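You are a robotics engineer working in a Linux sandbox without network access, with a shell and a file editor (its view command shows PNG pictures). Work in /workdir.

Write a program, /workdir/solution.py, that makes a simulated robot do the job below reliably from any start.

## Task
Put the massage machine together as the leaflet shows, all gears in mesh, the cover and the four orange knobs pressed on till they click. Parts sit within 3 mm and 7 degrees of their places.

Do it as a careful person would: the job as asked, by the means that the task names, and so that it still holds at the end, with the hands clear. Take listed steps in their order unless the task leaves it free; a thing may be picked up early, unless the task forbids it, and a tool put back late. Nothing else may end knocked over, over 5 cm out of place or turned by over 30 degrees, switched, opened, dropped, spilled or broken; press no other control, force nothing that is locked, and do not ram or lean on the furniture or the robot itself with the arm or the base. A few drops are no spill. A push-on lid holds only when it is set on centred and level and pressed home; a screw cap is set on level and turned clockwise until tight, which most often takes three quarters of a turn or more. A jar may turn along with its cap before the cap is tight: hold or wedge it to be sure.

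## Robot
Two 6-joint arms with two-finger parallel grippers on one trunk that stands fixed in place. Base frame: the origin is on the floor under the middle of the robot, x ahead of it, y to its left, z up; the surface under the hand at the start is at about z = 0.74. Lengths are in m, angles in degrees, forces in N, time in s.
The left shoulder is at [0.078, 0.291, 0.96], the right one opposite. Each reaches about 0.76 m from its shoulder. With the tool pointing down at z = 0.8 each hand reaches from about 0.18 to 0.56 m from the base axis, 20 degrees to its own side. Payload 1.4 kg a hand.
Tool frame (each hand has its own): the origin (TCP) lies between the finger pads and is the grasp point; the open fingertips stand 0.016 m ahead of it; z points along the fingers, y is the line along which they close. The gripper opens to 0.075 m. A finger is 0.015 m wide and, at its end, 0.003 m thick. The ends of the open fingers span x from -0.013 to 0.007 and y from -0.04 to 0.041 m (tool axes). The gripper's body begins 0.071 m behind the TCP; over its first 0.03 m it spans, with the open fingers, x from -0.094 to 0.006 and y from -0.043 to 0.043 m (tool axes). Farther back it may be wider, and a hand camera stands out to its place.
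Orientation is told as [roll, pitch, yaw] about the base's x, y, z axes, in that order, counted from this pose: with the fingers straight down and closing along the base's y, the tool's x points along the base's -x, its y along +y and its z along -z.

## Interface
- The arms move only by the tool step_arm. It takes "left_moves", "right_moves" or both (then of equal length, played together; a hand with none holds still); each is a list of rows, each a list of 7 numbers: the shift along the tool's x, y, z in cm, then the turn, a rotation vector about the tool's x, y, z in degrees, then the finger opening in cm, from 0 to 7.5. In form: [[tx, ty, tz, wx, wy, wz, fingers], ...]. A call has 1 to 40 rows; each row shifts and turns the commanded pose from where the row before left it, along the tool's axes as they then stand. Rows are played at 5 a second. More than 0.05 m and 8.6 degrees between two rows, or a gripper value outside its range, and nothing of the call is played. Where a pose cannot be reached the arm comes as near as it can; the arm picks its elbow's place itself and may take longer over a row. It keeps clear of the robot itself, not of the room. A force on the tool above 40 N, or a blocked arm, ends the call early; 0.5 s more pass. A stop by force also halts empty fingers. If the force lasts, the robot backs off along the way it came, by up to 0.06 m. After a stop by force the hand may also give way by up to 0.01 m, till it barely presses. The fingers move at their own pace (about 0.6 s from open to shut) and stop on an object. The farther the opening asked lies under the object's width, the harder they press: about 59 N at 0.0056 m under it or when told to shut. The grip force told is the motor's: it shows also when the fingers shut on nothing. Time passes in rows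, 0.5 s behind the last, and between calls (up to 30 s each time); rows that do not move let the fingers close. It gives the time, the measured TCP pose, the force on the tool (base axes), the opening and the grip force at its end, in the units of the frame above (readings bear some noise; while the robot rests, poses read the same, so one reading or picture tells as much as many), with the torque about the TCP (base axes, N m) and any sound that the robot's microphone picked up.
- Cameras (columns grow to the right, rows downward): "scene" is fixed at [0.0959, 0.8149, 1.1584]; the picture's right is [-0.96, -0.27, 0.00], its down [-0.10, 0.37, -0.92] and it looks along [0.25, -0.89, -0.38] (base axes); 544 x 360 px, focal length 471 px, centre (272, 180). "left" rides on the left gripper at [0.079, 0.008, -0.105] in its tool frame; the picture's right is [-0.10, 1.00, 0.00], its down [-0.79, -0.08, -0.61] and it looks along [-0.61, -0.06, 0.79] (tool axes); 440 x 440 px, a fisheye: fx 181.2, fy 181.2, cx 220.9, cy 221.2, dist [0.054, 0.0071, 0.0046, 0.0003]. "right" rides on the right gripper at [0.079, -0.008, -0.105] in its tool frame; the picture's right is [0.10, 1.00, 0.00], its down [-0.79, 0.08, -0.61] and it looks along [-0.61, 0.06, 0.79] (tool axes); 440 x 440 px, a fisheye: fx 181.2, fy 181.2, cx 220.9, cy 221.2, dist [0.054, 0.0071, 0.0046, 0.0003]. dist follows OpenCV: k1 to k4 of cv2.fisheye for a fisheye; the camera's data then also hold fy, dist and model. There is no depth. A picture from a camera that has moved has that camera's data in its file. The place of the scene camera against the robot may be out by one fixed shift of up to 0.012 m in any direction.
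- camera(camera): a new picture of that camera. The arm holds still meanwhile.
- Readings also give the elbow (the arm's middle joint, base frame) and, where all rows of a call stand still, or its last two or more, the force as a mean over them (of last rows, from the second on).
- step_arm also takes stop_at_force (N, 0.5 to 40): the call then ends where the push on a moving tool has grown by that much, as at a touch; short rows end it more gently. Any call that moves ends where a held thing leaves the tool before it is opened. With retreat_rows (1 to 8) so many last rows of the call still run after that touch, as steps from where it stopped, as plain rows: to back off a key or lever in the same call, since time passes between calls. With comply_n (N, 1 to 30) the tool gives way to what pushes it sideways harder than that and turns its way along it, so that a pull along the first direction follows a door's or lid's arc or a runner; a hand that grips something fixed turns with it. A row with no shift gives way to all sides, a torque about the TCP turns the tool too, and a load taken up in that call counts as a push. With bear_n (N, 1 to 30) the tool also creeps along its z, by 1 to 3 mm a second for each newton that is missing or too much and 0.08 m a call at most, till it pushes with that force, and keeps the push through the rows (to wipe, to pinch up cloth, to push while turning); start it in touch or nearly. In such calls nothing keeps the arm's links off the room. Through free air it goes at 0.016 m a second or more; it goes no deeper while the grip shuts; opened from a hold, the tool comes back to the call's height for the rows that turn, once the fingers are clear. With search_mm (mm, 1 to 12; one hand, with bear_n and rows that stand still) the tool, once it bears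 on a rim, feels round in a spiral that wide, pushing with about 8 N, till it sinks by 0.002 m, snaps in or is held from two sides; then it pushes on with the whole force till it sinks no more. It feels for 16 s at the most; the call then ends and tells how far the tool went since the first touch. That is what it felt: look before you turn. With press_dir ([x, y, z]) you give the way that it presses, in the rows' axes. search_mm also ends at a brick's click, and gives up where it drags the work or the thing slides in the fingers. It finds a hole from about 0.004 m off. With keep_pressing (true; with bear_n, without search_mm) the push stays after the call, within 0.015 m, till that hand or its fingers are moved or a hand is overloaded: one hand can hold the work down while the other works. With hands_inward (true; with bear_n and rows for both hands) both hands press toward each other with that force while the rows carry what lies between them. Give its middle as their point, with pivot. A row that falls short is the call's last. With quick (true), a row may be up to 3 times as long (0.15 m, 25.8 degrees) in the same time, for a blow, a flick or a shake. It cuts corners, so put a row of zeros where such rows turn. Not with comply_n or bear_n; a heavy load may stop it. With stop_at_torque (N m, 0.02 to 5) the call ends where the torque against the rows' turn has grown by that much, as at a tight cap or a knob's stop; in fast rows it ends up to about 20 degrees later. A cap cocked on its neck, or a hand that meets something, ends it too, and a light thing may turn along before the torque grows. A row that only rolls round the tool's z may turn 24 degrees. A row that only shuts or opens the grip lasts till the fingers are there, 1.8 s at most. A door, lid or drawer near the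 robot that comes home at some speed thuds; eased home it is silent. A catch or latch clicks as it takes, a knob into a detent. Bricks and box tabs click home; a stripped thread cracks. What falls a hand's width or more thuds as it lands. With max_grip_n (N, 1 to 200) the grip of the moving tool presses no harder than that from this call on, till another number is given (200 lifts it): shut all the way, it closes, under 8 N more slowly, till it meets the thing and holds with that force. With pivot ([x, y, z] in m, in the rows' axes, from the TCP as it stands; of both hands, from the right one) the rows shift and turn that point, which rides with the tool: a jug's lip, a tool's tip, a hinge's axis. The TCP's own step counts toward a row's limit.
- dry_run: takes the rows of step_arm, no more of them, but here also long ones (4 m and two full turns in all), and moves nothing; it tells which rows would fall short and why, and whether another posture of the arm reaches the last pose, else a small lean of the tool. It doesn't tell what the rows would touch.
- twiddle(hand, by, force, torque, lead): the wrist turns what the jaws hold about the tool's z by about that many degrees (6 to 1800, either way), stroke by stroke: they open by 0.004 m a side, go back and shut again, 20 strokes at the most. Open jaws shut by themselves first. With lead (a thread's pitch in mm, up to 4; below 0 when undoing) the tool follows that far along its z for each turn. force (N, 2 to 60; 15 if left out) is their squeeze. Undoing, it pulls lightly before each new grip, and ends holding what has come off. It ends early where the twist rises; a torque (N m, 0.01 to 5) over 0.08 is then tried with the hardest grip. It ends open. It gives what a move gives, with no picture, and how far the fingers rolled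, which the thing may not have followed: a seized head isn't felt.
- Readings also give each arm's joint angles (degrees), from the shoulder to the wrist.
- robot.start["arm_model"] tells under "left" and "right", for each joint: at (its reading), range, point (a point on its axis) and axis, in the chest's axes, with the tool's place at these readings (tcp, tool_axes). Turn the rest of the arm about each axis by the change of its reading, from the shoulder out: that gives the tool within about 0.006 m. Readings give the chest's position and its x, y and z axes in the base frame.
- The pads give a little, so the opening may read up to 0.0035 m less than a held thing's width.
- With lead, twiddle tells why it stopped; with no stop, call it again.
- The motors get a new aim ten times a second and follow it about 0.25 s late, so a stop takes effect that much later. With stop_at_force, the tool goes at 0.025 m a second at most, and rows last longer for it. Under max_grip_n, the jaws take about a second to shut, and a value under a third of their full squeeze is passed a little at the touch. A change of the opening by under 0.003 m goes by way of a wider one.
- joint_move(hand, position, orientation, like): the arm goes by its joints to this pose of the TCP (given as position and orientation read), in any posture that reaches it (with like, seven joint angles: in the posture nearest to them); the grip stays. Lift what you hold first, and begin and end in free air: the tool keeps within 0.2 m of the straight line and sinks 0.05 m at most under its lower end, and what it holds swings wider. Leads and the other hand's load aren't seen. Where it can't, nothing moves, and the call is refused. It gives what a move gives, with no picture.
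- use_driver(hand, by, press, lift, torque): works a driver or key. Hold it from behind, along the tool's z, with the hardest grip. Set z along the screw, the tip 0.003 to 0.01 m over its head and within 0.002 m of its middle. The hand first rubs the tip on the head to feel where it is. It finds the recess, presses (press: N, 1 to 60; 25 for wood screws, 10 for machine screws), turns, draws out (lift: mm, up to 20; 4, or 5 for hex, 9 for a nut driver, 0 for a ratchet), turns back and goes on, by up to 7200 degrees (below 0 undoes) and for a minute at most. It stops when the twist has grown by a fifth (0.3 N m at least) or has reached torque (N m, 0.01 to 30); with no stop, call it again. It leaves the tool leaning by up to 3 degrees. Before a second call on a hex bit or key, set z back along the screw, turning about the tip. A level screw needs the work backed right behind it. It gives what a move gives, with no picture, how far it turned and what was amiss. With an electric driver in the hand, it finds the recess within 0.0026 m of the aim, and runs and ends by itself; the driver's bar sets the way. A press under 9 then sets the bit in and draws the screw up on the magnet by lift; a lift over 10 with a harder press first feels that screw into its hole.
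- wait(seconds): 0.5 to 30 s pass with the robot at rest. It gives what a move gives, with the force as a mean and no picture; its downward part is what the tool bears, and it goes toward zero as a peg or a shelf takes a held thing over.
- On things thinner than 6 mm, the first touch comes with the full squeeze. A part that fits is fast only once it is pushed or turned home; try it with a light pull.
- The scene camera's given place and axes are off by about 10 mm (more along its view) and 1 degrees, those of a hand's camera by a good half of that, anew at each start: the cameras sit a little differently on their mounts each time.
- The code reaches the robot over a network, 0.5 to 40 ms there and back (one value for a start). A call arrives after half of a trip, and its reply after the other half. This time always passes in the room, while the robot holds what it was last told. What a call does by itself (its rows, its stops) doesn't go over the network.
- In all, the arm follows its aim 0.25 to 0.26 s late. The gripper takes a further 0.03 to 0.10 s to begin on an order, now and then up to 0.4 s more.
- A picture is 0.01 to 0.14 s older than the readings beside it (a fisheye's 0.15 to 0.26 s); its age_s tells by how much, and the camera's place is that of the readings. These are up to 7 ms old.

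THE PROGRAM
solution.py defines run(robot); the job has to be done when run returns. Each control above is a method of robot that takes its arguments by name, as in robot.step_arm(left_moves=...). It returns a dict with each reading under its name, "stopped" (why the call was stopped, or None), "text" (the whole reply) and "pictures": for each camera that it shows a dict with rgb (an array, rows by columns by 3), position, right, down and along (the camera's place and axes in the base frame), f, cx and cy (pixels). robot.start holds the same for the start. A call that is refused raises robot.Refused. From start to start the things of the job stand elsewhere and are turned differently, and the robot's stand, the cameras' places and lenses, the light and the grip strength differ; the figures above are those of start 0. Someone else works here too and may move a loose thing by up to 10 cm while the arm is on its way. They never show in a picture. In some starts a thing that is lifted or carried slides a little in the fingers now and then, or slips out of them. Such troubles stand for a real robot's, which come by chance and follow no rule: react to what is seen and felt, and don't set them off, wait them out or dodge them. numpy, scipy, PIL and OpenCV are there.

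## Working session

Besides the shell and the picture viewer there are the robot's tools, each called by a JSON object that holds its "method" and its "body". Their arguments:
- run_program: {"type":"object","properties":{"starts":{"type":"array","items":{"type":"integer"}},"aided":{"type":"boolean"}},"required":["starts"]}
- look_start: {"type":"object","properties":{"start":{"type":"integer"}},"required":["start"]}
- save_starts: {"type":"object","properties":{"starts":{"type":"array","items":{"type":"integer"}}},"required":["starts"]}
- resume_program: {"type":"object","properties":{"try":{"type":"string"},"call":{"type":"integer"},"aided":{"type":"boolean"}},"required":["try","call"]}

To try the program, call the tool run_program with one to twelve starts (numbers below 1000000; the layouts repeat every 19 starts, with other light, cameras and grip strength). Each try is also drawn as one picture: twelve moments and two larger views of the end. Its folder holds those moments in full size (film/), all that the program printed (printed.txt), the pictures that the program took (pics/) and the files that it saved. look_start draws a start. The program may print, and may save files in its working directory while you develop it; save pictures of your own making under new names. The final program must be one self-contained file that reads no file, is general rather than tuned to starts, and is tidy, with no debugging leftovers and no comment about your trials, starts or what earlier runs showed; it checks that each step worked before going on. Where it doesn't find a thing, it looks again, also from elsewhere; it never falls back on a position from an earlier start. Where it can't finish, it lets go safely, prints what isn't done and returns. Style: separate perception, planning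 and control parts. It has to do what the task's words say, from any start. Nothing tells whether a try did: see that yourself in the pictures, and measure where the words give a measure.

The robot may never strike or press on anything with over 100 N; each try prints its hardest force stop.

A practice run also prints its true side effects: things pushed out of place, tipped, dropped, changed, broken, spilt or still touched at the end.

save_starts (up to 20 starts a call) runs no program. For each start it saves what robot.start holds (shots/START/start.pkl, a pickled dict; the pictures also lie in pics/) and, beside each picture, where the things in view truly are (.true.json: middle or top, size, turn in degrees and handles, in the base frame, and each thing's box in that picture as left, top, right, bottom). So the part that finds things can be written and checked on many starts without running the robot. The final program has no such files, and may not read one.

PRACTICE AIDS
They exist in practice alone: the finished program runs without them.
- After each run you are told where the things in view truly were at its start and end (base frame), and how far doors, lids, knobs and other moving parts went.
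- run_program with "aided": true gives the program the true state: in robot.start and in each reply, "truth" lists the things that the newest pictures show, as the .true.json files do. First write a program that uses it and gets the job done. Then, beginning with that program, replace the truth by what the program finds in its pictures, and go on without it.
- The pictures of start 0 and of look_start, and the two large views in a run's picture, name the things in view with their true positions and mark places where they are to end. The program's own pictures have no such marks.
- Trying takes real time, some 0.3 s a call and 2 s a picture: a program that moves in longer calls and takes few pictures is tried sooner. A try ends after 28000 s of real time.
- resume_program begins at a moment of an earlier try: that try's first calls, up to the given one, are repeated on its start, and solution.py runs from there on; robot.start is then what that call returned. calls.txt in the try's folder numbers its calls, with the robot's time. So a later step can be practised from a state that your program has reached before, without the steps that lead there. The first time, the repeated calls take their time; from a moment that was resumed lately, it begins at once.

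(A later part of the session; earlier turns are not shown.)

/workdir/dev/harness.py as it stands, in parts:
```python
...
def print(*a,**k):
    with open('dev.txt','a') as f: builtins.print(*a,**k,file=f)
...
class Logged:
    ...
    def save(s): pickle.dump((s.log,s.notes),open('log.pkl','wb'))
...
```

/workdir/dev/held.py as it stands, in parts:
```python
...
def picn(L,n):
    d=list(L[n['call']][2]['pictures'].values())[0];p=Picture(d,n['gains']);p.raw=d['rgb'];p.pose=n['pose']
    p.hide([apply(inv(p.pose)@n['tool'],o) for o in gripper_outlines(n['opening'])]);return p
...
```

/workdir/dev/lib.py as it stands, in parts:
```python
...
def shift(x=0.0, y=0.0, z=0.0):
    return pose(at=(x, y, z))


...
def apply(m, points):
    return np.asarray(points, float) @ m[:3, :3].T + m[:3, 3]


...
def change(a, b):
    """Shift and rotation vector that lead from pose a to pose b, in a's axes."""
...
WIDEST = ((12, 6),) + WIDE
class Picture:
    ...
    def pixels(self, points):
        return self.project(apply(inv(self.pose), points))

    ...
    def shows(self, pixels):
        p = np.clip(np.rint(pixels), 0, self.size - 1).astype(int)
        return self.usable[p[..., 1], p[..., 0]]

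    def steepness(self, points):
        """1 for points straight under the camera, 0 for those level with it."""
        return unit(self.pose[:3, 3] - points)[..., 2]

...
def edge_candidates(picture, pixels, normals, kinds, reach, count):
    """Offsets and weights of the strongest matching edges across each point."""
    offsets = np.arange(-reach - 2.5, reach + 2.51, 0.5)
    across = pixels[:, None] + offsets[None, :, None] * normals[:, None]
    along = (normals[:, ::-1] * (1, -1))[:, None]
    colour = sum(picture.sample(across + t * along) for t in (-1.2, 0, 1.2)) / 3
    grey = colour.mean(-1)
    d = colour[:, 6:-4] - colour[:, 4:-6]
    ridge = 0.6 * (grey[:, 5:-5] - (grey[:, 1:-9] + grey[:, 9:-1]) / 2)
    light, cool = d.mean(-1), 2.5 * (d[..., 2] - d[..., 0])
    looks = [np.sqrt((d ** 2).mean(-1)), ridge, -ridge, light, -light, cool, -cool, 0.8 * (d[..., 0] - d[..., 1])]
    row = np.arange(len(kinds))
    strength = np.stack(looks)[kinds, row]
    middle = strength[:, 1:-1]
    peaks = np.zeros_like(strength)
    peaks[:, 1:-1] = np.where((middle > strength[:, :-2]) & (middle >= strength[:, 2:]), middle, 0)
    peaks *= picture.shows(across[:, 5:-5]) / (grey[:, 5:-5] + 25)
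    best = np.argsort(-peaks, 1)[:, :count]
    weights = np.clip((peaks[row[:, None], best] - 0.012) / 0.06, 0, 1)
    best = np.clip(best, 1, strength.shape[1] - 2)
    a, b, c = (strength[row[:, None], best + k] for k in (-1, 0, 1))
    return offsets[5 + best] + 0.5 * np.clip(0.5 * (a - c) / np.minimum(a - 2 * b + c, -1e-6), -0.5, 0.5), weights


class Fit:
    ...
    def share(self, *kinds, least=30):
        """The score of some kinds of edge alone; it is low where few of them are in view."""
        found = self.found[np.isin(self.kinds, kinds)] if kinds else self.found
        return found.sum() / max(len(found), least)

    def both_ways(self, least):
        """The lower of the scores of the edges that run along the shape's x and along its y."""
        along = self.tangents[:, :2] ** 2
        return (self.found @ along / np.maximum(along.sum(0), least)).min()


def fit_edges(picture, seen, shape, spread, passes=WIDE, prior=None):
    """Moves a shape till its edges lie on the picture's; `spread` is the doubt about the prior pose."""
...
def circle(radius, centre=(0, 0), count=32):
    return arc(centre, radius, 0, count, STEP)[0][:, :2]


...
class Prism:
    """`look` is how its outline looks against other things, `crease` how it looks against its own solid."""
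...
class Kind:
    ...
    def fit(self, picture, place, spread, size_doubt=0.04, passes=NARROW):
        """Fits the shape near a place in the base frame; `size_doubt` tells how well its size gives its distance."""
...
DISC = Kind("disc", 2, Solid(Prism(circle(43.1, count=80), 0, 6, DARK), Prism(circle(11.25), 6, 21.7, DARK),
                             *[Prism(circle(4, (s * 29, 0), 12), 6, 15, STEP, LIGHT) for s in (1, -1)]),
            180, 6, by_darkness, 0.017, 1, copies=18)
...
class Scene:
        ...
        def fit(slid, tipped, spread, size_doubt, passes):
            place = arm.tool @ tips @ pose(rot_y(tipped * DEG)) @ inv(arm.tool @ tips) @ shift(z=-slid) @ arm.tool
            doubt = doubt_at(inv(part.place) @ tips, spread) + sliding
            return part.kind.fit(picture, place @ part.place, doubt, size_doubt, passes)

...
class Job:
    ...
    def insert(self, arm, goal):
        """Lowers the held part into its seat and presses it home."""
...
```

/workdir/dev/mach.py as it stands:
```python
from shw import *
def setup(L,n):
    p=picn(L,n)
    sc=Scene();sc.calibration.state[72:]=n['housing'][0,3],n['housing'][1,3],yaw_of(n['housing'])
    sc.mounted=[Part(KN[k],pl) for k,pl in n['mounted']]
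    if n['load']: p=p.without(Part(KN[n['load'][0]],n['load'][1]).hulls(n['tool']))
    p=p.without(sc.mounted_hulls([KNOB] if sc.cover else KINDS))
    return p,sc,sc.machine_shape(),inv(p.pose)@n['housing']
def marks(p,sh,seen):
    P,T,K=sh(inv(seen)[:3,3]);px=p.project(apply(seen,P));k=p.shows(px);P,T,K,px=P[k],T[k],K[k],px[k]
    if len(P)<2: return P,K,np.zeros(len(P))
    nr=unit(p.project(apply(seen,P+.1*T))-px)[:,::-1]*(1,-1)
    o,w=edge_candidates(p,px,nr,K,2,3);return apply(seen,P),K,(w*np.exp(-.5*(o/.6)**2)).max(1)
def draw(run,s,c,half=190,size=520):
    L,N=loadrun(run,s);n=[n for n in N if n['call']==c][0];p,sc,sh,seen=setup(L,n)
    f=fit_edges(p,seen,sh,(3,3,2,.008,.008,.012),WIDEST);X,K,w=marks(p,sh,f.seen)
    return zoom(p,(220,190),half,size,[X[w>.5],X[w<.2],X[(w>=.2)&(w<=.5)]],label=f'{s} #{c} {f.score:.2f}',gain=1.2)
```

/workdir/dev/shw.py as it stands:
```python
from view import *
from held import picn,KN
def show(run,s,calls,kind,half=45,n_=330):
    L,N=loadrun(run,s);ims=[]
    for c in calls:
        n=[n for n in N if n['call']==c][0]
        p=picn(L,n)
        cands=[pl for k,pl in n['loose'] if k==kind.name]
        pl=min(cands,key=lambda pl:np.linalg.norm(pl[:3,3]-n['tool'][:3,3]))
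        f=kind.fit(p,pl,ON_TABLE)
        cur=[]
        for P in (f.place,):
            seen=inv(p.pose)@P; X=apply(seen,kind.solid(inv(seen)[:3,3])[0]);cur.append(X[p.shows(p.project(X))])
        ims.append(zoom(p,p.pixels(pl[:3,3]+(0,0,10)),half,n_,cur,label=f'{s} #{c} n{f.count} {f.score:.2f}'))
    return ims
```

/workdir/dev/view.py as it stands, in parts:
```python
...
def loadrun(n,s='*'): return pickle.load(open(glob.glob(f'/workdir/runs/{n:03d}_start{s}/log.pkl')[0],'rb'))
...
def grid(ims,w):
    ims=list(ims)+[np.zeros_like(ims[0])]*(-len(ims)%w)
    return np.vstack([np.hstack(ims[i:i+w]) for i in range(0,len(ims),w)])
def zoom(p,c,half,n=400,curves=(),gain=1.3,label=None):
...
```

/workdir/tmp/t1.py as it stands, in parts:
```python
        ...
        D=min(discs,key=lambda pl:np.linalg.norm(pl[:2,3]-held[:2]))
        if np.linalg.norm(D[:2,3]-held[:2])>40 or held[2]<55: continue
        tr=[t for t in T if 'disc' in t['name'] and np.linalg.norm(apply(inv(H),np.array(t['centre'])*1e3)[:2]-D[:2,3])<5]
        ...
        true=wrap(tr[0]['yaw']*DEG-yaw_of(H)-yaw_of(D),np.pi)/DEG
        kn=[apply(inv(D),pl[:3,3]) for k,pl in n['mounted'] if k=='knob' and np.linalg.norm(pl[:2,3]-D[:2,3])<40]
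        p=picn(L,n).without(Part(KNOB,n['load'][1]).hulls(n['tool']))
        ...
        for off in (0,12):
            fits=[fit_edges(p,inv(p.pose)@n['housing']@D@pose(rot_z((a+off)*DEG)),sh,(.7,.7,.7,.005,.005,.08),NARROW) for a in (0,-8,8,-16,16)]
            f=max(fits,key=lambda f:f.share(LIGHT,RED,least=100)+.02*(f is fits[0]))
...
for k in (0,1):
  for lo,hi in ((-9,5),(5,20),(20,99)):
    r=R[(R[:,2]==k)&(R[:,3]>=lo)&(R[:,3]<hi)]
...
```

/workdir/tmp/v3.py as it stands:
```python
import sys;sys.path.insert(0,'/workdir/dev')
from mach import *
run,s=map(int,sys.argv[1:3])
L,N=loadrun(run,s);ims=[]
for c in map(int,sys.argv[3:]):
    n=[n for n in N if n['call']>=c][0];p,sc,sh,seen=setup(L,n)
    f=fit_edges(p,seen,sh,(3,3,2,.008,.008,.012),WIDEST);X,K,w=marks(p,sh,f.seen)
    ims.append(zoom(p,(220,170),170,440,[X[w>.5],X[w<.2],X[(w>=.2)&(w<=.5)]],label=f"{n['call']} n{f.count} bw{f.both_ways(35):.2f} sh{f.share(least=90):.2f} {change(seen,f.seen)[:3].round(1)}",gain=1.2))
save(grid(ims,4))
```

View /workdir/tmp/a.png

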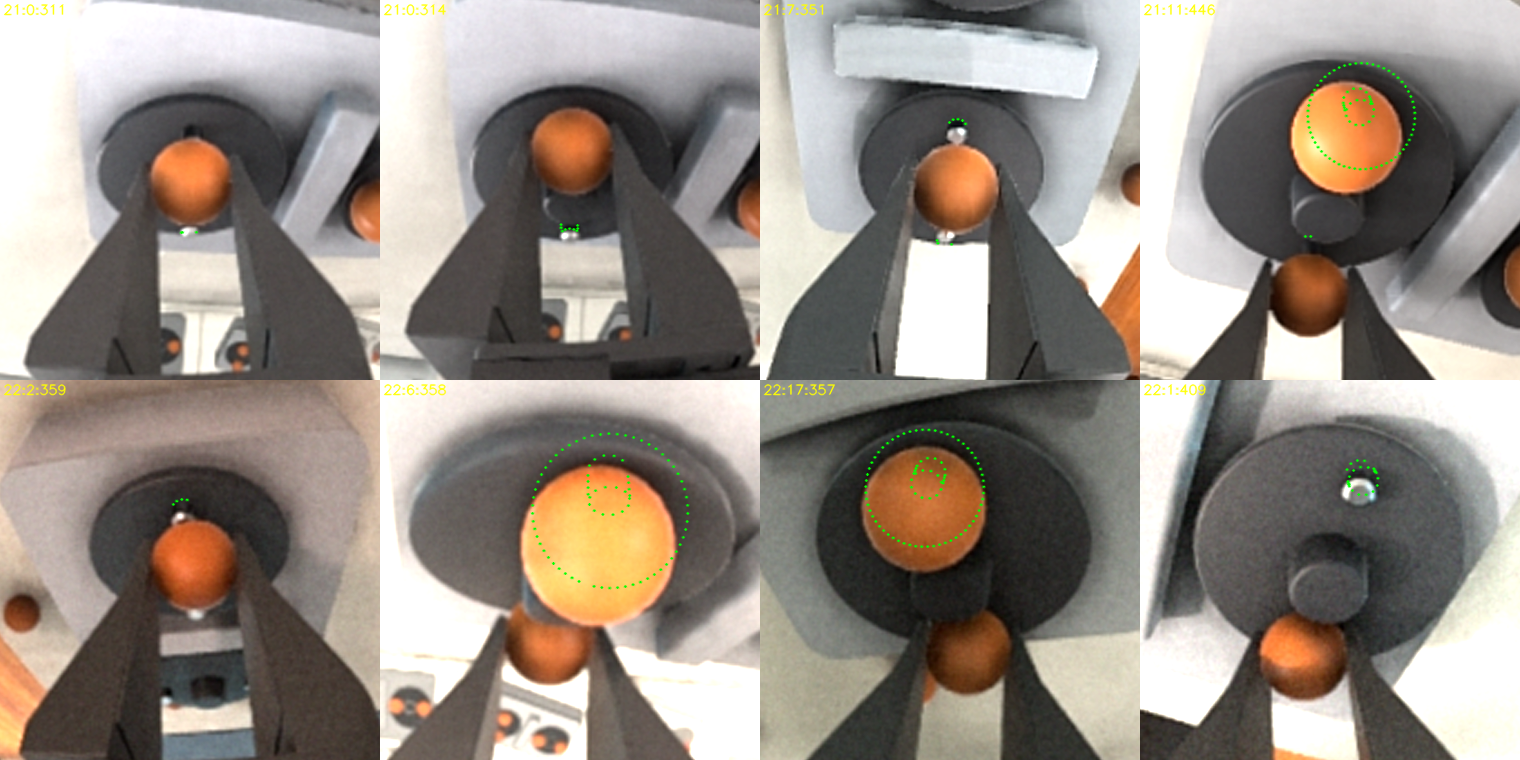

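```bash
cd /workdir; export OMP_NUM_THREADS=1 OPENBLAS_NUM_THREADS=1; cat > tmp/t2.py <<'E'
import sys;sys.path.insert(0,'/workdir/dev')
from shw import *
L,N=loadrun(22,17)
for t in L[0][2]['truth']:
    if 'knob 1' in t['name'] or 'disc' in t['name']: print(t)
for t in L[N[-1]['call']][2]['truth']: print(t['name'],t['centre'],t['size'])
E
python tmp/t2.py | cut -c1-300; grep -n "kno\|bear\|home\|DONE" runs/022_start17/dev.txt | tail -22 | cut -c1-170
```

```text
{'name': 'kneading disc', 'centre': [0.443, 0.213, 0.751], 'size': [0.086, 0.086, 0.022], 'yaw': 3.0, 'tilt': 0, 'foot_top_z': [0.74, 0.762]}
{'name': 'kneading disc', 'centre': [0.38, 0.092, 0.751], 'size': [0.086, 0.086, 0.022], 'yaw': 163.0, 'tilt': 0, 'foot_top_z': [0.74, 0.762]}
machine housing [0.468, -0.119, 0.765] [0.22, 0.15, 0.05]
gear motor [0.496, -0.103, 0.767] [0.032, 0.032, 0.04]
battery pack [0.425, -0.12, 0.764] [0.052, 0.022, 0.034]
idler gear [0.468, -0.104, 0.777] [0.034, 0.034, 0.021]
drive gear [0.47, -0.179, 0.788] [0.064, 0.064, 0.042]
kneading disc [0.47, -0.179, 0.809] [0.086, 0.086, 0.022]
idler gear [0.468, -0.134, 0.777] [0.034, 0.034, 0.021]
drive gear [0.467, -0.059, 0.788] [0.064, 0.064, 0.042]
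kneading disc [0.467, -0.059, 0.809] [0.086, 0.086, 0.022]
massage knob [0.498, -0.173, 0.819] [0.029, 0.029, 0.027]
massage knob [0.468, -0.088, 0.819] [0.029, 0.029, 0.027]
massage knob [0.466, -0.031, 0.819] [0.029, 0.029, 0.027]
massage knob [0.442, -0.185, 0.819] [0.029, 0.029, 0.027]
machine cover [0.468, -0.119, 0.798] [0.22, 0.15, 0.025]
machine leaflet [0.805, -0.062, 0.873] [0.42, 0.193, 0.265]
185:  #310 home? disc [-0.3 -0.2 -1.  -0.2 -0.  -0.5] true [-1.1 -0.  -0.2 -0.4  1. ]
186:DONE disc [-0.2 -0.1 -0.9  0.1  0.1 -1. ] true [-0.1 -0.  -0.2 -0.4  0. ]
188:#316 t530 PICK knob right lean 10 heading 60 width 28.6 cost 0.6 
199:  #329 bear6 est [ 0.9 -0.4 -1.  -0.2  0.4  0. ] true  F [-1.3 -0.3  0.8] w27.2
201:  #330 home? knob [-0.4  0.  -1.9 -0.  -0.1 -0. ] true [  0.1  -0.4  -1.  -40.8   2. ]
205:  #335 t555.2 step_arm {'bear_n': 10} {'heard': 'snap'}
206:DONE knob [-0.4 -0.3  2.5  0.1 -0.1  0. ] true [ -1.9  -0.3   1.  -39.8   0. ]
208:#341 t565 PICK knob right lean 10 heading 60 width 28.6 cost 0.6 
219:  #356 bear6 est [ 0.1  0.2 -1.   0.2 -0.5  0.2] true  F [5.6 5.  1.4] w27.2
221:  #357 home? knob [-0.2 -0.  -1.1  0.  -0.   0. ] true [-0.9 -1.5 -1.  75.2  0. ]
225:  #362 t593.5 step_arm {'bear_n': 10} {'heard': 'snap'}
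226:DONE knob [ 0.3 -0.4 -1.4  0.1  0.1  0. ] true [ 1.1 -0.6  1.  75.2  0. ]
228:#368 t603 PICK knob right lean 10 heading -0 width 28.6 cost 0.6 
239:  #381 bear6 est [ 0.4 -1.6 -0.8 -0.2  0.3 -0.1] true  F [-0.5  0.2  1.5] w27.5
241:  #382 home? knob [-0.2 -0.4 -1.9  0.1 -0.   0. ] true [-0.4 -0.4 -1.  88.1  0. ]
245:  #387 t626.5 step_arm {'bear_n': 10} {'heard': 'snap'}
246:DONE knob [-0.2 -0.2  1.6  0.  -0.   0. ] true [-0.4  1.6  1.  88.1  0. ]
248:#393 t634 PICK knob right lean 30 heading -0 width 28.6 cost 3.3 
259:  #407 bear6 est [-0.1  1.3 -1.5 -0.  -0.2  0. ] true  F [ 2.9  1.8 -0.1] w27.5
261:  #408 home? knob [-0.  -0.2 -1.2  0.  -0.   0. ] true [ -1.8   4.3  -1.  -41.9   1. ]
265:  #413 t661.2 step_arm {'bear_n': 10} {'heard': 'snap'}
266:DONE knob [-0.1  0.9 -0.4 -0.2 -0.   0. ] true [ -1.9   0.3   1.  -41.9   0. ]
```

```bash
cd /workdir/dev; export OMP_NUM_THREADS=1 OPENBLAS_NUM_THREADS=1; python bias2.py 21 22; cat errs.py; python errs.py 21 22
```

```text
[0.029, 0.029, 0.027]
idler  0 41 free fit depth/up, used depth/up: mean [-0.9  0.6  0.3  0.6] sd [1.2 0.7 1.3 0.7]
idler  42 10 free fit depth/up, used depth/up: mean [-0.9  0.6  0.1  0.6] sd [0.7 0.3 0.9 0.3]
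idler  52 21 free fit depth/up, used depth/up: mean [-2.5  0.5 -0.   0.5] sd [0.9 0.6 0.9 0.6]
drive  0 35 free fit depth/up, used depth/up: mean [-2.   0.5 -0.   0.5] sd [0.8 0.7 0.9 0.7]
drive  42 8 free fit depth/up, used depth/up: mean [-2.6  0.6  0.3  0.6] sd [0.9 0.3 0.7 0.3]
drive  52 29 free fit depth/up, used depth/up: mean [-1.7  0.8  0.8  0.7] sd [1.2 0.4 1.6 0.4]
disc   0 47 free fit depth/up, used depth/up: mean [ 0.5 -0.4  0.2 -0.4] sd [0.9 0.5 0.9 0.4]
disc   42 14 free fit depth/up, used depth/up: mean [ 0.5 -0.2  0.6 -0.1] sd [0.8 0.4 0.7 0.4]
disc   52 9 free fit depth/up, used depth/up: mean [ 0.3 -0.5 -0.3 -0.5] sd [0.6 0.5 0.5 0.5]
knob   0 62 free fit depth/up, used depth/up: mean [-2.3 -0.2  0.2 -0.8] sd [2.4 0.5 1.1 0.5]
knob   42 50 free fit depth/up, used depth/up: mean [-4.4 -0.2 -1.  -1. ] sd [1.9 0.5 0.9 0.5]
knob   52 14 free fit depth/up, used depth/up: mean [-4.4 -0.1 -2.  -1.1] sd [1.8 0.6 1.2 0.5]
import glob,re,sys
import numpy as np
np.set_printoptions(precision=1,suppress=True,linewidth=200)
E={};Y={}
for d in sorted(g for r in sys.argv[1:] for g in glob.glob(f'/workdir/runs/{int(r):03d}_start*')):
    kind=None;last=None;first=True
    for l in open(d+'/dev.txt'):
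        m=re.search(r'PICK (\w+)',l)
        if m: kind=m[1];first=True
        m=re.search(r'#(\d+) held.* est \[(.*?)\] true \[(.*?)\]',l)
        if m: last=(m[1],np.array(m[2].split(),float),np.array(m[3].split(),float))
        if ' bear6 ' in l and first and last:
            first=False;e=last[1][:3]-last[2][:3]
            if np.hypot(*e[:2])<15: E.setdefault(kind,[]).append((np.hypot(*e[:2]),e[2],d.split('start')[1]+'#'+last[0]))
        m=re.search(r'DONE (\w+).*?(\[.*?\]|None) true \[(.*?)\]',l)
        if m and m[1] in('drive','disc','idler','motor') and m[2]!='None': Y.setdefault(m[1],[]).append(float(m[2][1:-1].split()[5])-float(m[3].split()[3]))
for k,v in E.items():
    h=np.array([x[0] for x in v]);z=np.array([x[1] for x in v])
    print(k,len(v),'xy p50/p90',np.percentile(h,[50,90]),'z %.1f+-%.1f'%(z.mean(),z.std()),'worst',[(round(x[0],1).item(),x[2]) for x in sorted(v)[::-1][:4]])
for k,v in Y.items(): print(k,'yaw est-true p50/p90/max',np.percentile(np.abs(v),[50,90,100]))
battery 18 xy p50/p90 [0.9 1.7] z -1.6+-4.4 worst [(2.2, '3#42'), (1.7, '5#42'), (1.7, '6#59'), (1.6, '9#119')]
motor 18 xy p50/p90 [1.1 1.7] z 0.2+-0.7 worst [(1.9, '11#80'), (1.8, '12#71'), (1.6, '6#91'), (1.6, '18#66')]
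idler 36 xy p50/p90 [0.9 1.3] z 0.2+-1.1 worst [(3.7, '16#102'), (1.6, '18#109'), (1.4, '12#118'), (1.4, '3#109')]
drive 36 xy p50/p90 [0.9 2.3] z 0.2+-0.9 worst [(3.2, '0#168'), (2.8, '4#192'), (2.6, '2#140'), (2.5, '15#172')]
cover 20 xy p50/p90 [0.8 1.8] z 1.4+-3.9 worst [(3.7, '11#238'), (2.6, '3#401'), (1.7, '1#251'), (1.6, '3#517')]
disc 36 xy p50/p90 [0.7 1.4] z -0.5+-0.7 worst [(1.5, '9#501'), (1.5, '3#551'), (1.4, '6#234'), (1.4, '17#304')]
knob 76 xy p50/p90 [1.3 2.8] z -0.4+-0.8 worst [(4.3, '9#551'), (3.9, '9#637'), (3.8, '9#879'), (3.6, '9#958')]
motor yaw est-true p50/p90/max [0.5 1.  1.1]
idler yaw est-true p50/p90/max [0.5 0.8 1. ]
drive yaw est-true p50/p90/max [ 0.3  0.7 15.6]
disc yaw est-true p50/p90/max [0.4 0.9 1.3]
```

```bash
cd /workdir; export OMP_NUM_THREADS=1 OPENBLAS_NUM_THREADS=1; cat > tmp/v6.py <<'E'
import sys;sys.path.insert(0,'/workdir/dev')
from shw import *
C=[]
for s in (1,2,4,5,6,8,12,15,16,17,18):
    L,N=loadrun(22,s)
    for n in N:
        for k,pl in n['mounted']:
            if k!='disc' or any(k2=='knob' for k2,_ in n['mounted']): continue
            for x in (-29,29):
                at=apply(n['housing']@pl,(x,0,12));d=np.linalg.norm(at-n['pose'][:3,3])
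                C.append((d,s,n['call'],x,n,L,pl))
C.sort(key=lambda c:c[0]);ims=[];used=set()
for d,s,c,x,n,L,pl in C:
    p=picn(L,n);at=apply(n['housing']@pl,(x,0,12))
    if s in used or not p.shows(p.pixels(at)[None])[0]: continue
    used.add(s)
    f=DISC.fit(p,n['housing']@pl,(1,1,1,.005,.005,.03));seen=f.seen
    X=[apply(seen,Prism(circle(4,(x,0),16),0,0).at(z)) for z in (6,15)]
    ims.append(zoom(p,p.pixels(at),22,300,X,label=f'{s} d{d:.0f} {np.degrees(np.arccos(p.steepness(at))):.0f}',gain=1.5))
save(grid(ims[:10],5))
E
python tmp/v6.py
```

```text
(no output)
```

View /workdir/tmp/a.png

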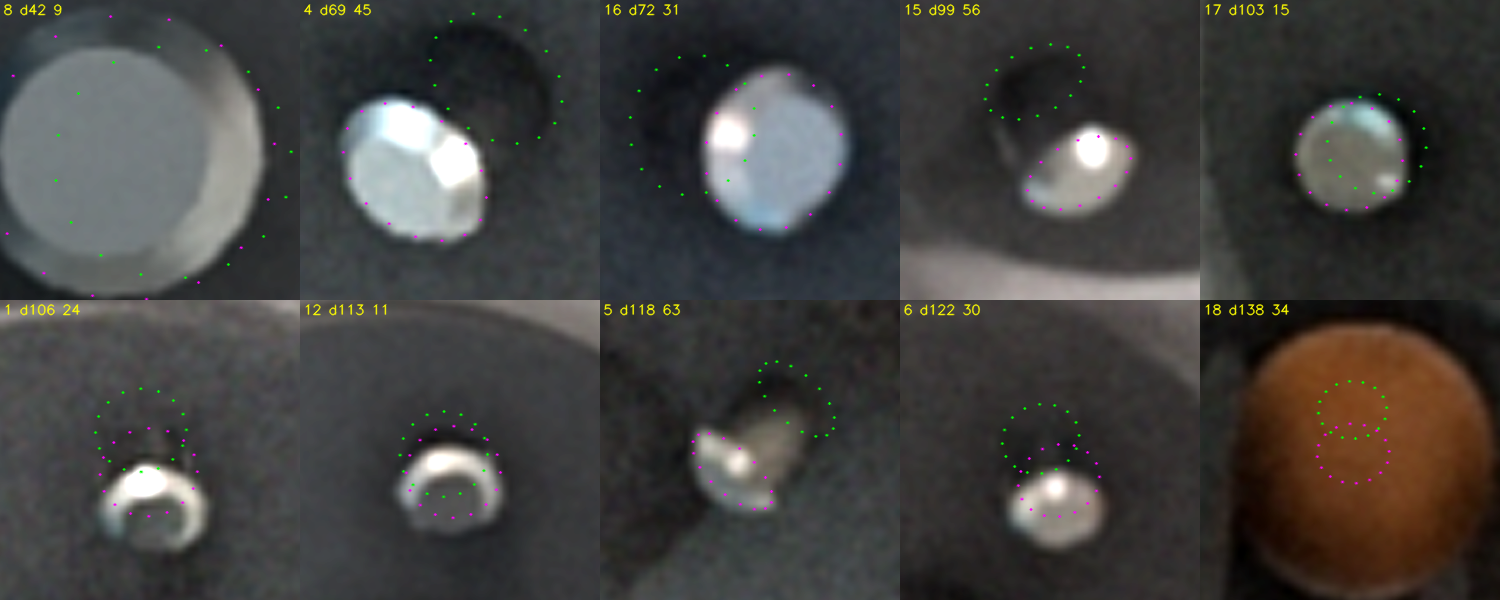

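```bash
cd /workdir; export OMP_NUM_THREADS=1 OPENBLAS_NUM_THREADS=1; sed -i 's/for s in (1,2,4,5,6,8,12,15,16,17,18)/for s in (1,4,6,12)/; s/^    X=.*/    X=[apply(seen,DISC.solid(inv(seen)[:3,3])[0])];print(s,c,n["load"] and n["load"][0],f.score,change(n["housing"]@pl,f.place))/; s/zoom(p,p.pixels(at),22,300/zoom(p,p.pixels((n["housing"]@pl)[:3,3]),85,700/; s/grid(ims\[:10\],5)/grid(ims,2)/' tmp/v6.py; python tmp/v6.py
```

```text
4 252 disc 0.6091676525656159 [-0.13  0.07  0.1  -0.   -0.    0.01]
1 363 knob 0.4182878569285773 [-0.27 -0.17  0.23 -0.   -0.    0.01]
12 257 knob 0.47173034374441725 [-1.15  0.16  0.49 -0.   -0.   -0.01]
6 282 knob 0.2915720089646566 [-0.48 -0.43  0.4  -0.   -0.   -0.02]
```

View /workdir/tmp/a.png

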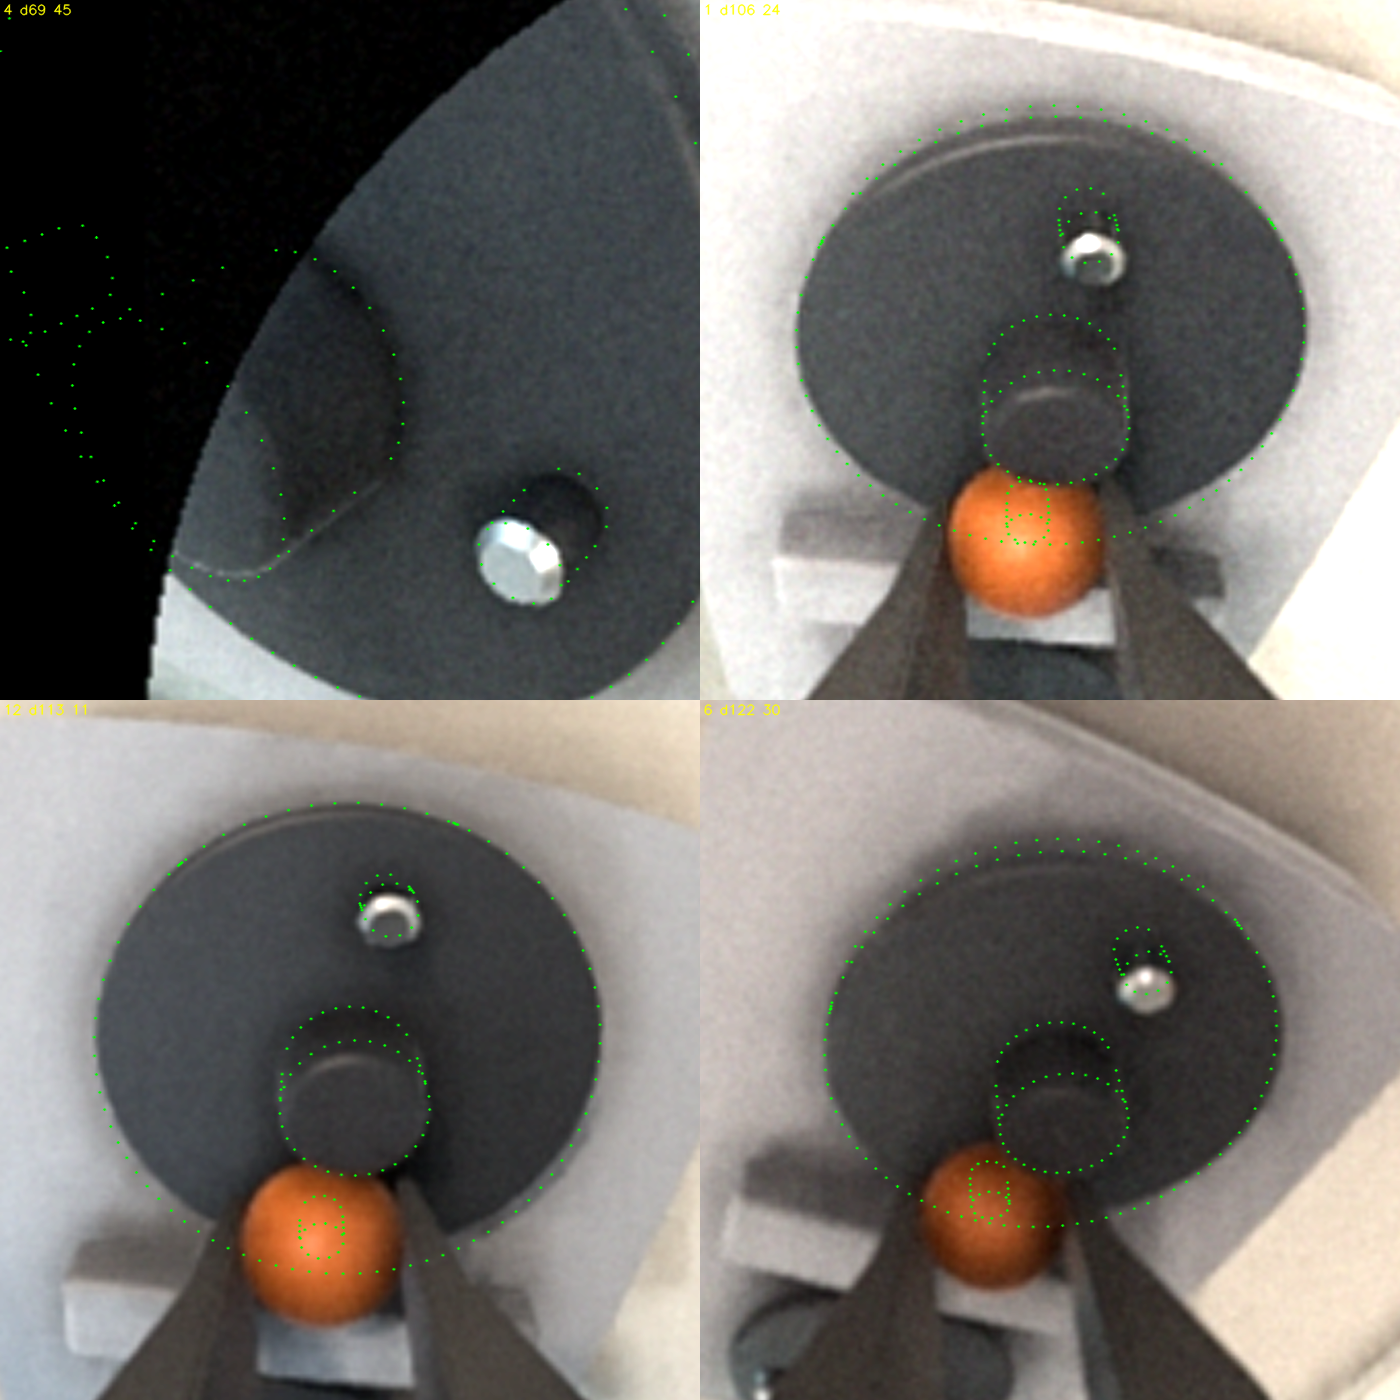

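```bash
cd /workdir; export OMP_NUM_THREADS=1 OPENBLAS_NUM_THREADS=1; sed -i 's/kn=\[apply(inv(D),pl\[:3,3\]) for/kn=[apply(inv(D),pl[:3,3])+(0,0,1.5) for/; s/(.7,.7,.7,.005,.005,.08)/(.7,.7,.7,.015,.015,.08)/; s/or held\[2\]<55/or held[2]<69/; s/((-9,5),(5,20),(20,99))/((5,20),(20,99))/; s/^print(R\[(np.abs.*/r=R[(np.abs(R[:,6])>2.5)|(np.abs(R[:,8])>2.5)];print(r[np.argsort(-np.maximum(r[:,5],r[:,7]))][:16])/' tmp/t1.py; python tmp/t1.py
```

```text
0 5 36 true sd 0.8 share pct [0.   0.02 0.12 0.18] |err| pct [0.79 1.75 2.6 ] [ 0.66  8.39 11.98]
0 20 36 true sd 0.8 share pct [0.01 0.07 0.14 0.27] |err| pct [0.63 1.67 2.11] [ 0.75  1.86 12.6 ]
1 5 91 true sd 7.2 share pct [0.   0.01 0.24 0.53] |err| pct [ 1.21 17.78 31.88] [ 1.6  29.8  50.54]
1 20 41 true sd 4.5 share pct [0.13 0.2  0.51 0.62] |err| pct [0.51 1.2  1.8 ] [0.66 1.3  6.39]
[[  6.   355.     1.    15.15   2.01   0.53   2.82   0.52   2.49]
 [  9.   955.     1.    36.22 -16.92   0.22  -1.23   0.09   6.39]
 [  9.   877.     1.    29.61 -12.92   0.13  -1.72   0.08   5.75]
 [ 11.   406.     0.    37.06   4.27   0.12   2.     0.11   3.78]
 [  8.   372.     0.    36.96  -0.24   0.1    2.11   0.1    2.61]
 [  9.   970.     1.    17.22 -17.92   0.1    0.77   0.    31.5 ]
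 [  9.   569.     1.     6.81  -6.92   0.05   6.96   0.08  26.87]
 [ 11.   446.     1.     8.27   6.27   0.08 -22.64   0.07  19.68]
 [ 15.   306.     0.    12.3    0.06   0.08  -2.6    0.08  -3.02]
 [  9.   930.     1.    14.27 -15.92   0.08   1.21   0.01  31.6 ]
 [  9.   557.     1.     7.11  -3.92   0.07  -5.73   0.08  25.11]
 [  9.   675.     1.     7.13 -12.92   0.08  -3.8    0.06  22.75]
 [  9.   794.     1.    14.27 -10.92   0.07   3.49   0.07   4.01]
 [  9.   784.     1.    14.18  -9.92   0.06   2.67   0.07   3.1 ]
 [  9.   654.     1.     7.38 -11.92   0.07  24.58   0.07  24.21]
 [  9.   581.     1.     6.98  -8.92   0.06   9.21   0.07  28.02]]
```

```bash
cd /workdir; export OMP_NUM_THREADS=1 OPENBLAS_NUM_THREADS=1; cat > tmp/m2.py <<'E'
import sys;sys.path.insert(0,'/workdir/dev')
from mach import *
import lib,inspect
src=inspect.getsource(lib.edge_candidates)
def variant(expr):
    exec(src.replace("light, cool = d.mean(-1), 2.5 * (d[..., 2] - d[..., 0])","light, cool = d.mean(-1), 2.5 * (d[..., 2] - d[..., 0]);st=np.sqrt((d ** 2).mean(-1))").replace("-light, cool, -cool","-light, "+expr+", -cool"),lib.__dict__)
CASES={'closed':[],'open':[],'cover':[]}
for run,s in ((21,0),(21,3),(21,11),(22,9),(22,6),(22,15),(22,17),(22,2)):
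    L,N=loadrun(run,s)
    for n in N[::1 if s!=9 else 2]:
        if not n['mounted']: continue
        p,sc,sh,seen=setup(L,n)
        if p.steepness(n['housing'][:3,3])<.45 or np.linalg.norm(seen[:3,3])>260: continue
        CASES['closed' if sc.cover else 'cover' if n['load'] and n['load'][0]=='cover' else 'open'].append((s,p,sh,seen))
CASES['open']=CASES['open'][::3];CASES['closed']=CASES['closed'][::2]
for expr in sys.argv[1:]:
    variant(expr)
    for name,C in CASES.items():
        R=[];W=[]
        for s,p,sh,seen in C:
            f=lib.fit_edges(p,seen,sh,(3,3,2,.008,.008,.012),WIDEST)
            R.append([s,f.both_ways(35),f.share(least=90),f.both_ways(16),f.share(least=55),*change(seen,f.seen)[:3]])
            for d in ((20,0),(0,20),(-12,0),(0,-12)):
                g=lib.fit_edges(p,seen@shift(*d),sh,(3,3,2,.008,.008,.012),WIDEST);far=np.linalg.norm(change(seen,g.seen)[:2])>5;stay=np.linalg.norm(change(seen@shift(*d),g.seen)[:2])<6
                W.append([far and g.both_ways(35)>.37 and g.share(least=90)>.45,far and stay and g.both_ways(16)>.37 and g.share(least=55)>.45])
        R=np.array(R);ok=(R[:,1]>.37)&(R[:,2]>.45);ok2=(R[:,3]>.37)&(R[:,4]>.45)
        print(expr,name,len(R),'sure %.2f (9: %.2f) lax %.2f (9: %.2f) share %.2f'%(ok.mean(),ok[R[:,0]==9].mean(),ok2.mean(),ok2[R[:,0]==9].mean(),R[:,2].mean()),'false%',np.mean(W,0)*100,R[ok][:,5:].mean(0),R[ok][:,5:].std(0))
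E
time python tmp/m2.py cool 'np.maximum(cool,.5*st)' 'np.maximum(cool,st)' 'np.maximum(cool,0)+.5*st'
```

```text
cool closed 132 sure 0.81 (9: 0.32) lax 0.83 (9: 0.32) share 0.56 false% [0.38 0.19] [ 0.04  0.09 -0.07] [0.31 0.42 0.26]
cool open 83 sure 0.84 (9: 0.83) lax 0.88 (9: 0.83) share 0.60 false% [2.11 1.2 ] [0.07 0.03 0.01] [0.48 0.3  0.34]
cool cover 47 sure 0.17 (9: 0.00) lax 0.49 (9: 0.00) share 0.47 false% [0. 0.] [-0.06  0.08  0.3 ] [0.08 0.07 0.21]
np.maximum(cool,.5*st) closed 132 sure 0.91 (9: 0.74) lax 0.93 (9: 0.74) share 0.61 false% [1.14 0.38] [0.06 0.14 0.09] [0.35 0.44 0.36]
np.maximum(cool,.5*st) open 83 sure 0.86 (9: 0.83) lax 0.89 (9: 0.83) share 0.63 false% [4.52 3.01] [ 0.02 -0.06 -0.12] [0.26 0.28 0.32]
np.maximum(cool,.5*st) cover 47 sure 0.17 (9: 0.00) lax 0.49 (9: 0.00) share 0.46 false% [0. 0.] [-0.07  0.38  0.3 ] [0.06 0.77 0.16]
np.maximum(cool,st) closed 132 sure 0.92 (9: 0.79) lax 0.93 (9: 0.79) share 0.65 false% [1.52 0.76] [0.01 0.14 0.17] [0.4  0.45 0.37]
np.maximum(cool,st) open 83 sure 0.87 (9: 0.83) lax 0.89 (9: 0.83) share 0.63 false% [5.12 3.01] [ 0.02 -0.1  -0.19] [0.28 0.5  0.39]
np.maximum(cool,st) cover 47 sure 0.15 (9: 0.00) lax 0.49 (9: 0.00) share 0.43 false% [0. 0.] [-0.13  1.26  0.37] [0.21 1.18 0.19]
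np.maximum(cool,0)+.5*st closed 132 sure 0.92 (9: 0.79) lax 0.94 (9: 0.79) share 0.65 false% [1.52 0.76] [0.07 0.2  0.14] [0.39 0.56 0.38]
np.maximum(cool,0)+.5*st open 83 sure 0.88 (9: 0.83) lax 0.90 (9: 0.83) share 0.64 false% [4.52 2.41] [ 0.03 -0.06 -0.21] [0.3  0.37 0.33]
np.maximum(cool,0)+.5*st cover 47 sure 0.17 (9: 0.00) lax 0.49 (9: 0.00) share 0.46 false% [0. 0.] [0.   0.54 0.21] [0.25 0.84 0.19]
real	1m39.356s
user	1m36.342s
sys	0m2.627s
```

```bash
cd /workdir; export OMP_NUM_THREADS=1 OPENBLAS_NUM_THREADS=1; grep -n -A16 "PICK cover" runs/022_start9/dev.txt | grep -v trim | head -18 | cut -c1-160; python tmp/v3.py 22 9 $(grep -A22 "PICK cover" runs/022_start9/dev.txt | grep "no machine" | head -4 | awk '{print substr($1,2)}') $(grep -A22 "PICK cover" runs/022_start9/dev.txt | grep "look.*est" | tail -5 | head -4| awk '{print substr($1,2)}')
```

```text
148:#313 t658 PICK cover right lean 10 heading 76 width 21 cost 0.6 
149-  #315 loose True [ 513.6 -379.7] -14 true-est [-2.7  2.6 -0.1  0.6  0. ]
152-  #316 at grasp [ 0.2 -0.2] z -0.2
153-  #318 gripped True w21.6 [ 1.6 -0.1 27.1]
154-  #321 look(no machine) est [13.  19.2 66.6 -0.2 -0.2  0. ] true [11.7 20.6 66.8  1.   0. ] F [-3.4 -1.7 -0.9] w21.6
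155-  #321 held est [12.8 19.2 66.3 -0.1 -0.2  0.1] true [11.7 20.6 66.8  1.   0. ] F [-3.4 -1.7 -0.9] w21.6
156-  #323 look(no machine) est [ 0.  -1.3 98.8 -0.4 -0.1  0.1] true [-1.   0.  98.8  0.   1. ] F [ 1.4  0.3 -0.4] w21.6
157-  #323 held est [-0.  -1.3 98.8 -0.3 -0.   0. ] true [-1.   0.  98.8  0.   1. ] F [ 1.4  0.3 -0.4] w21.6
158-  #325 look(no machine) est [18.4 11.6 94.3 -0.3 -0.  -0.3] true [17.5 13.4 94.8  0.   1. ] F [-10.   -3.3  -2.7] w21.6
159-  #325 held est [18.4 11.6 94.2 -0.3 -0.  -0.2] true [17.5 13.4 94.8  0.   1. ] F [-10.   -3.3  -2.7] w21.6
160-  #327 look(no machine) est [  0.1 -33.1  69.9  -0.8  -0.1   0.1] true [ -0.1 -32.   70.8   0.    1. ] F [ 0.3  0.4 -1.1] w21.6
161-  #327 held est [  0.2 -33.1  70.   -0.9  -0.2  -0. ] true [ -0.1 -32.   70.8   0.    1. ] F [ 0.3  0.4 -1.1] w21.6
162-SETBACK the machine was not seen
163-  #330 look(no machine) est [267.  -14.7 -19.4  -0.9   0.9  73.4] true [265.7 -12.3 -19.2  74.    1. ] F [-1.3 -0.7  1.4] w21.6
164-  #330 held est [267.  -14.7 -19.3  -0.9   1.   73.4] true [265.7 -12.3 -19.2  74.    1. ] F [-1.3 -0.7  1.4] w21.6
--
167:#338 t704 PICK cover right lean 10 heading -104 width 21 cost 0.6 
168-  #340 loose True [ 510.6 -376. ] -14 true-est [1.1 2.4 0.1 0.5 0. ]
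```

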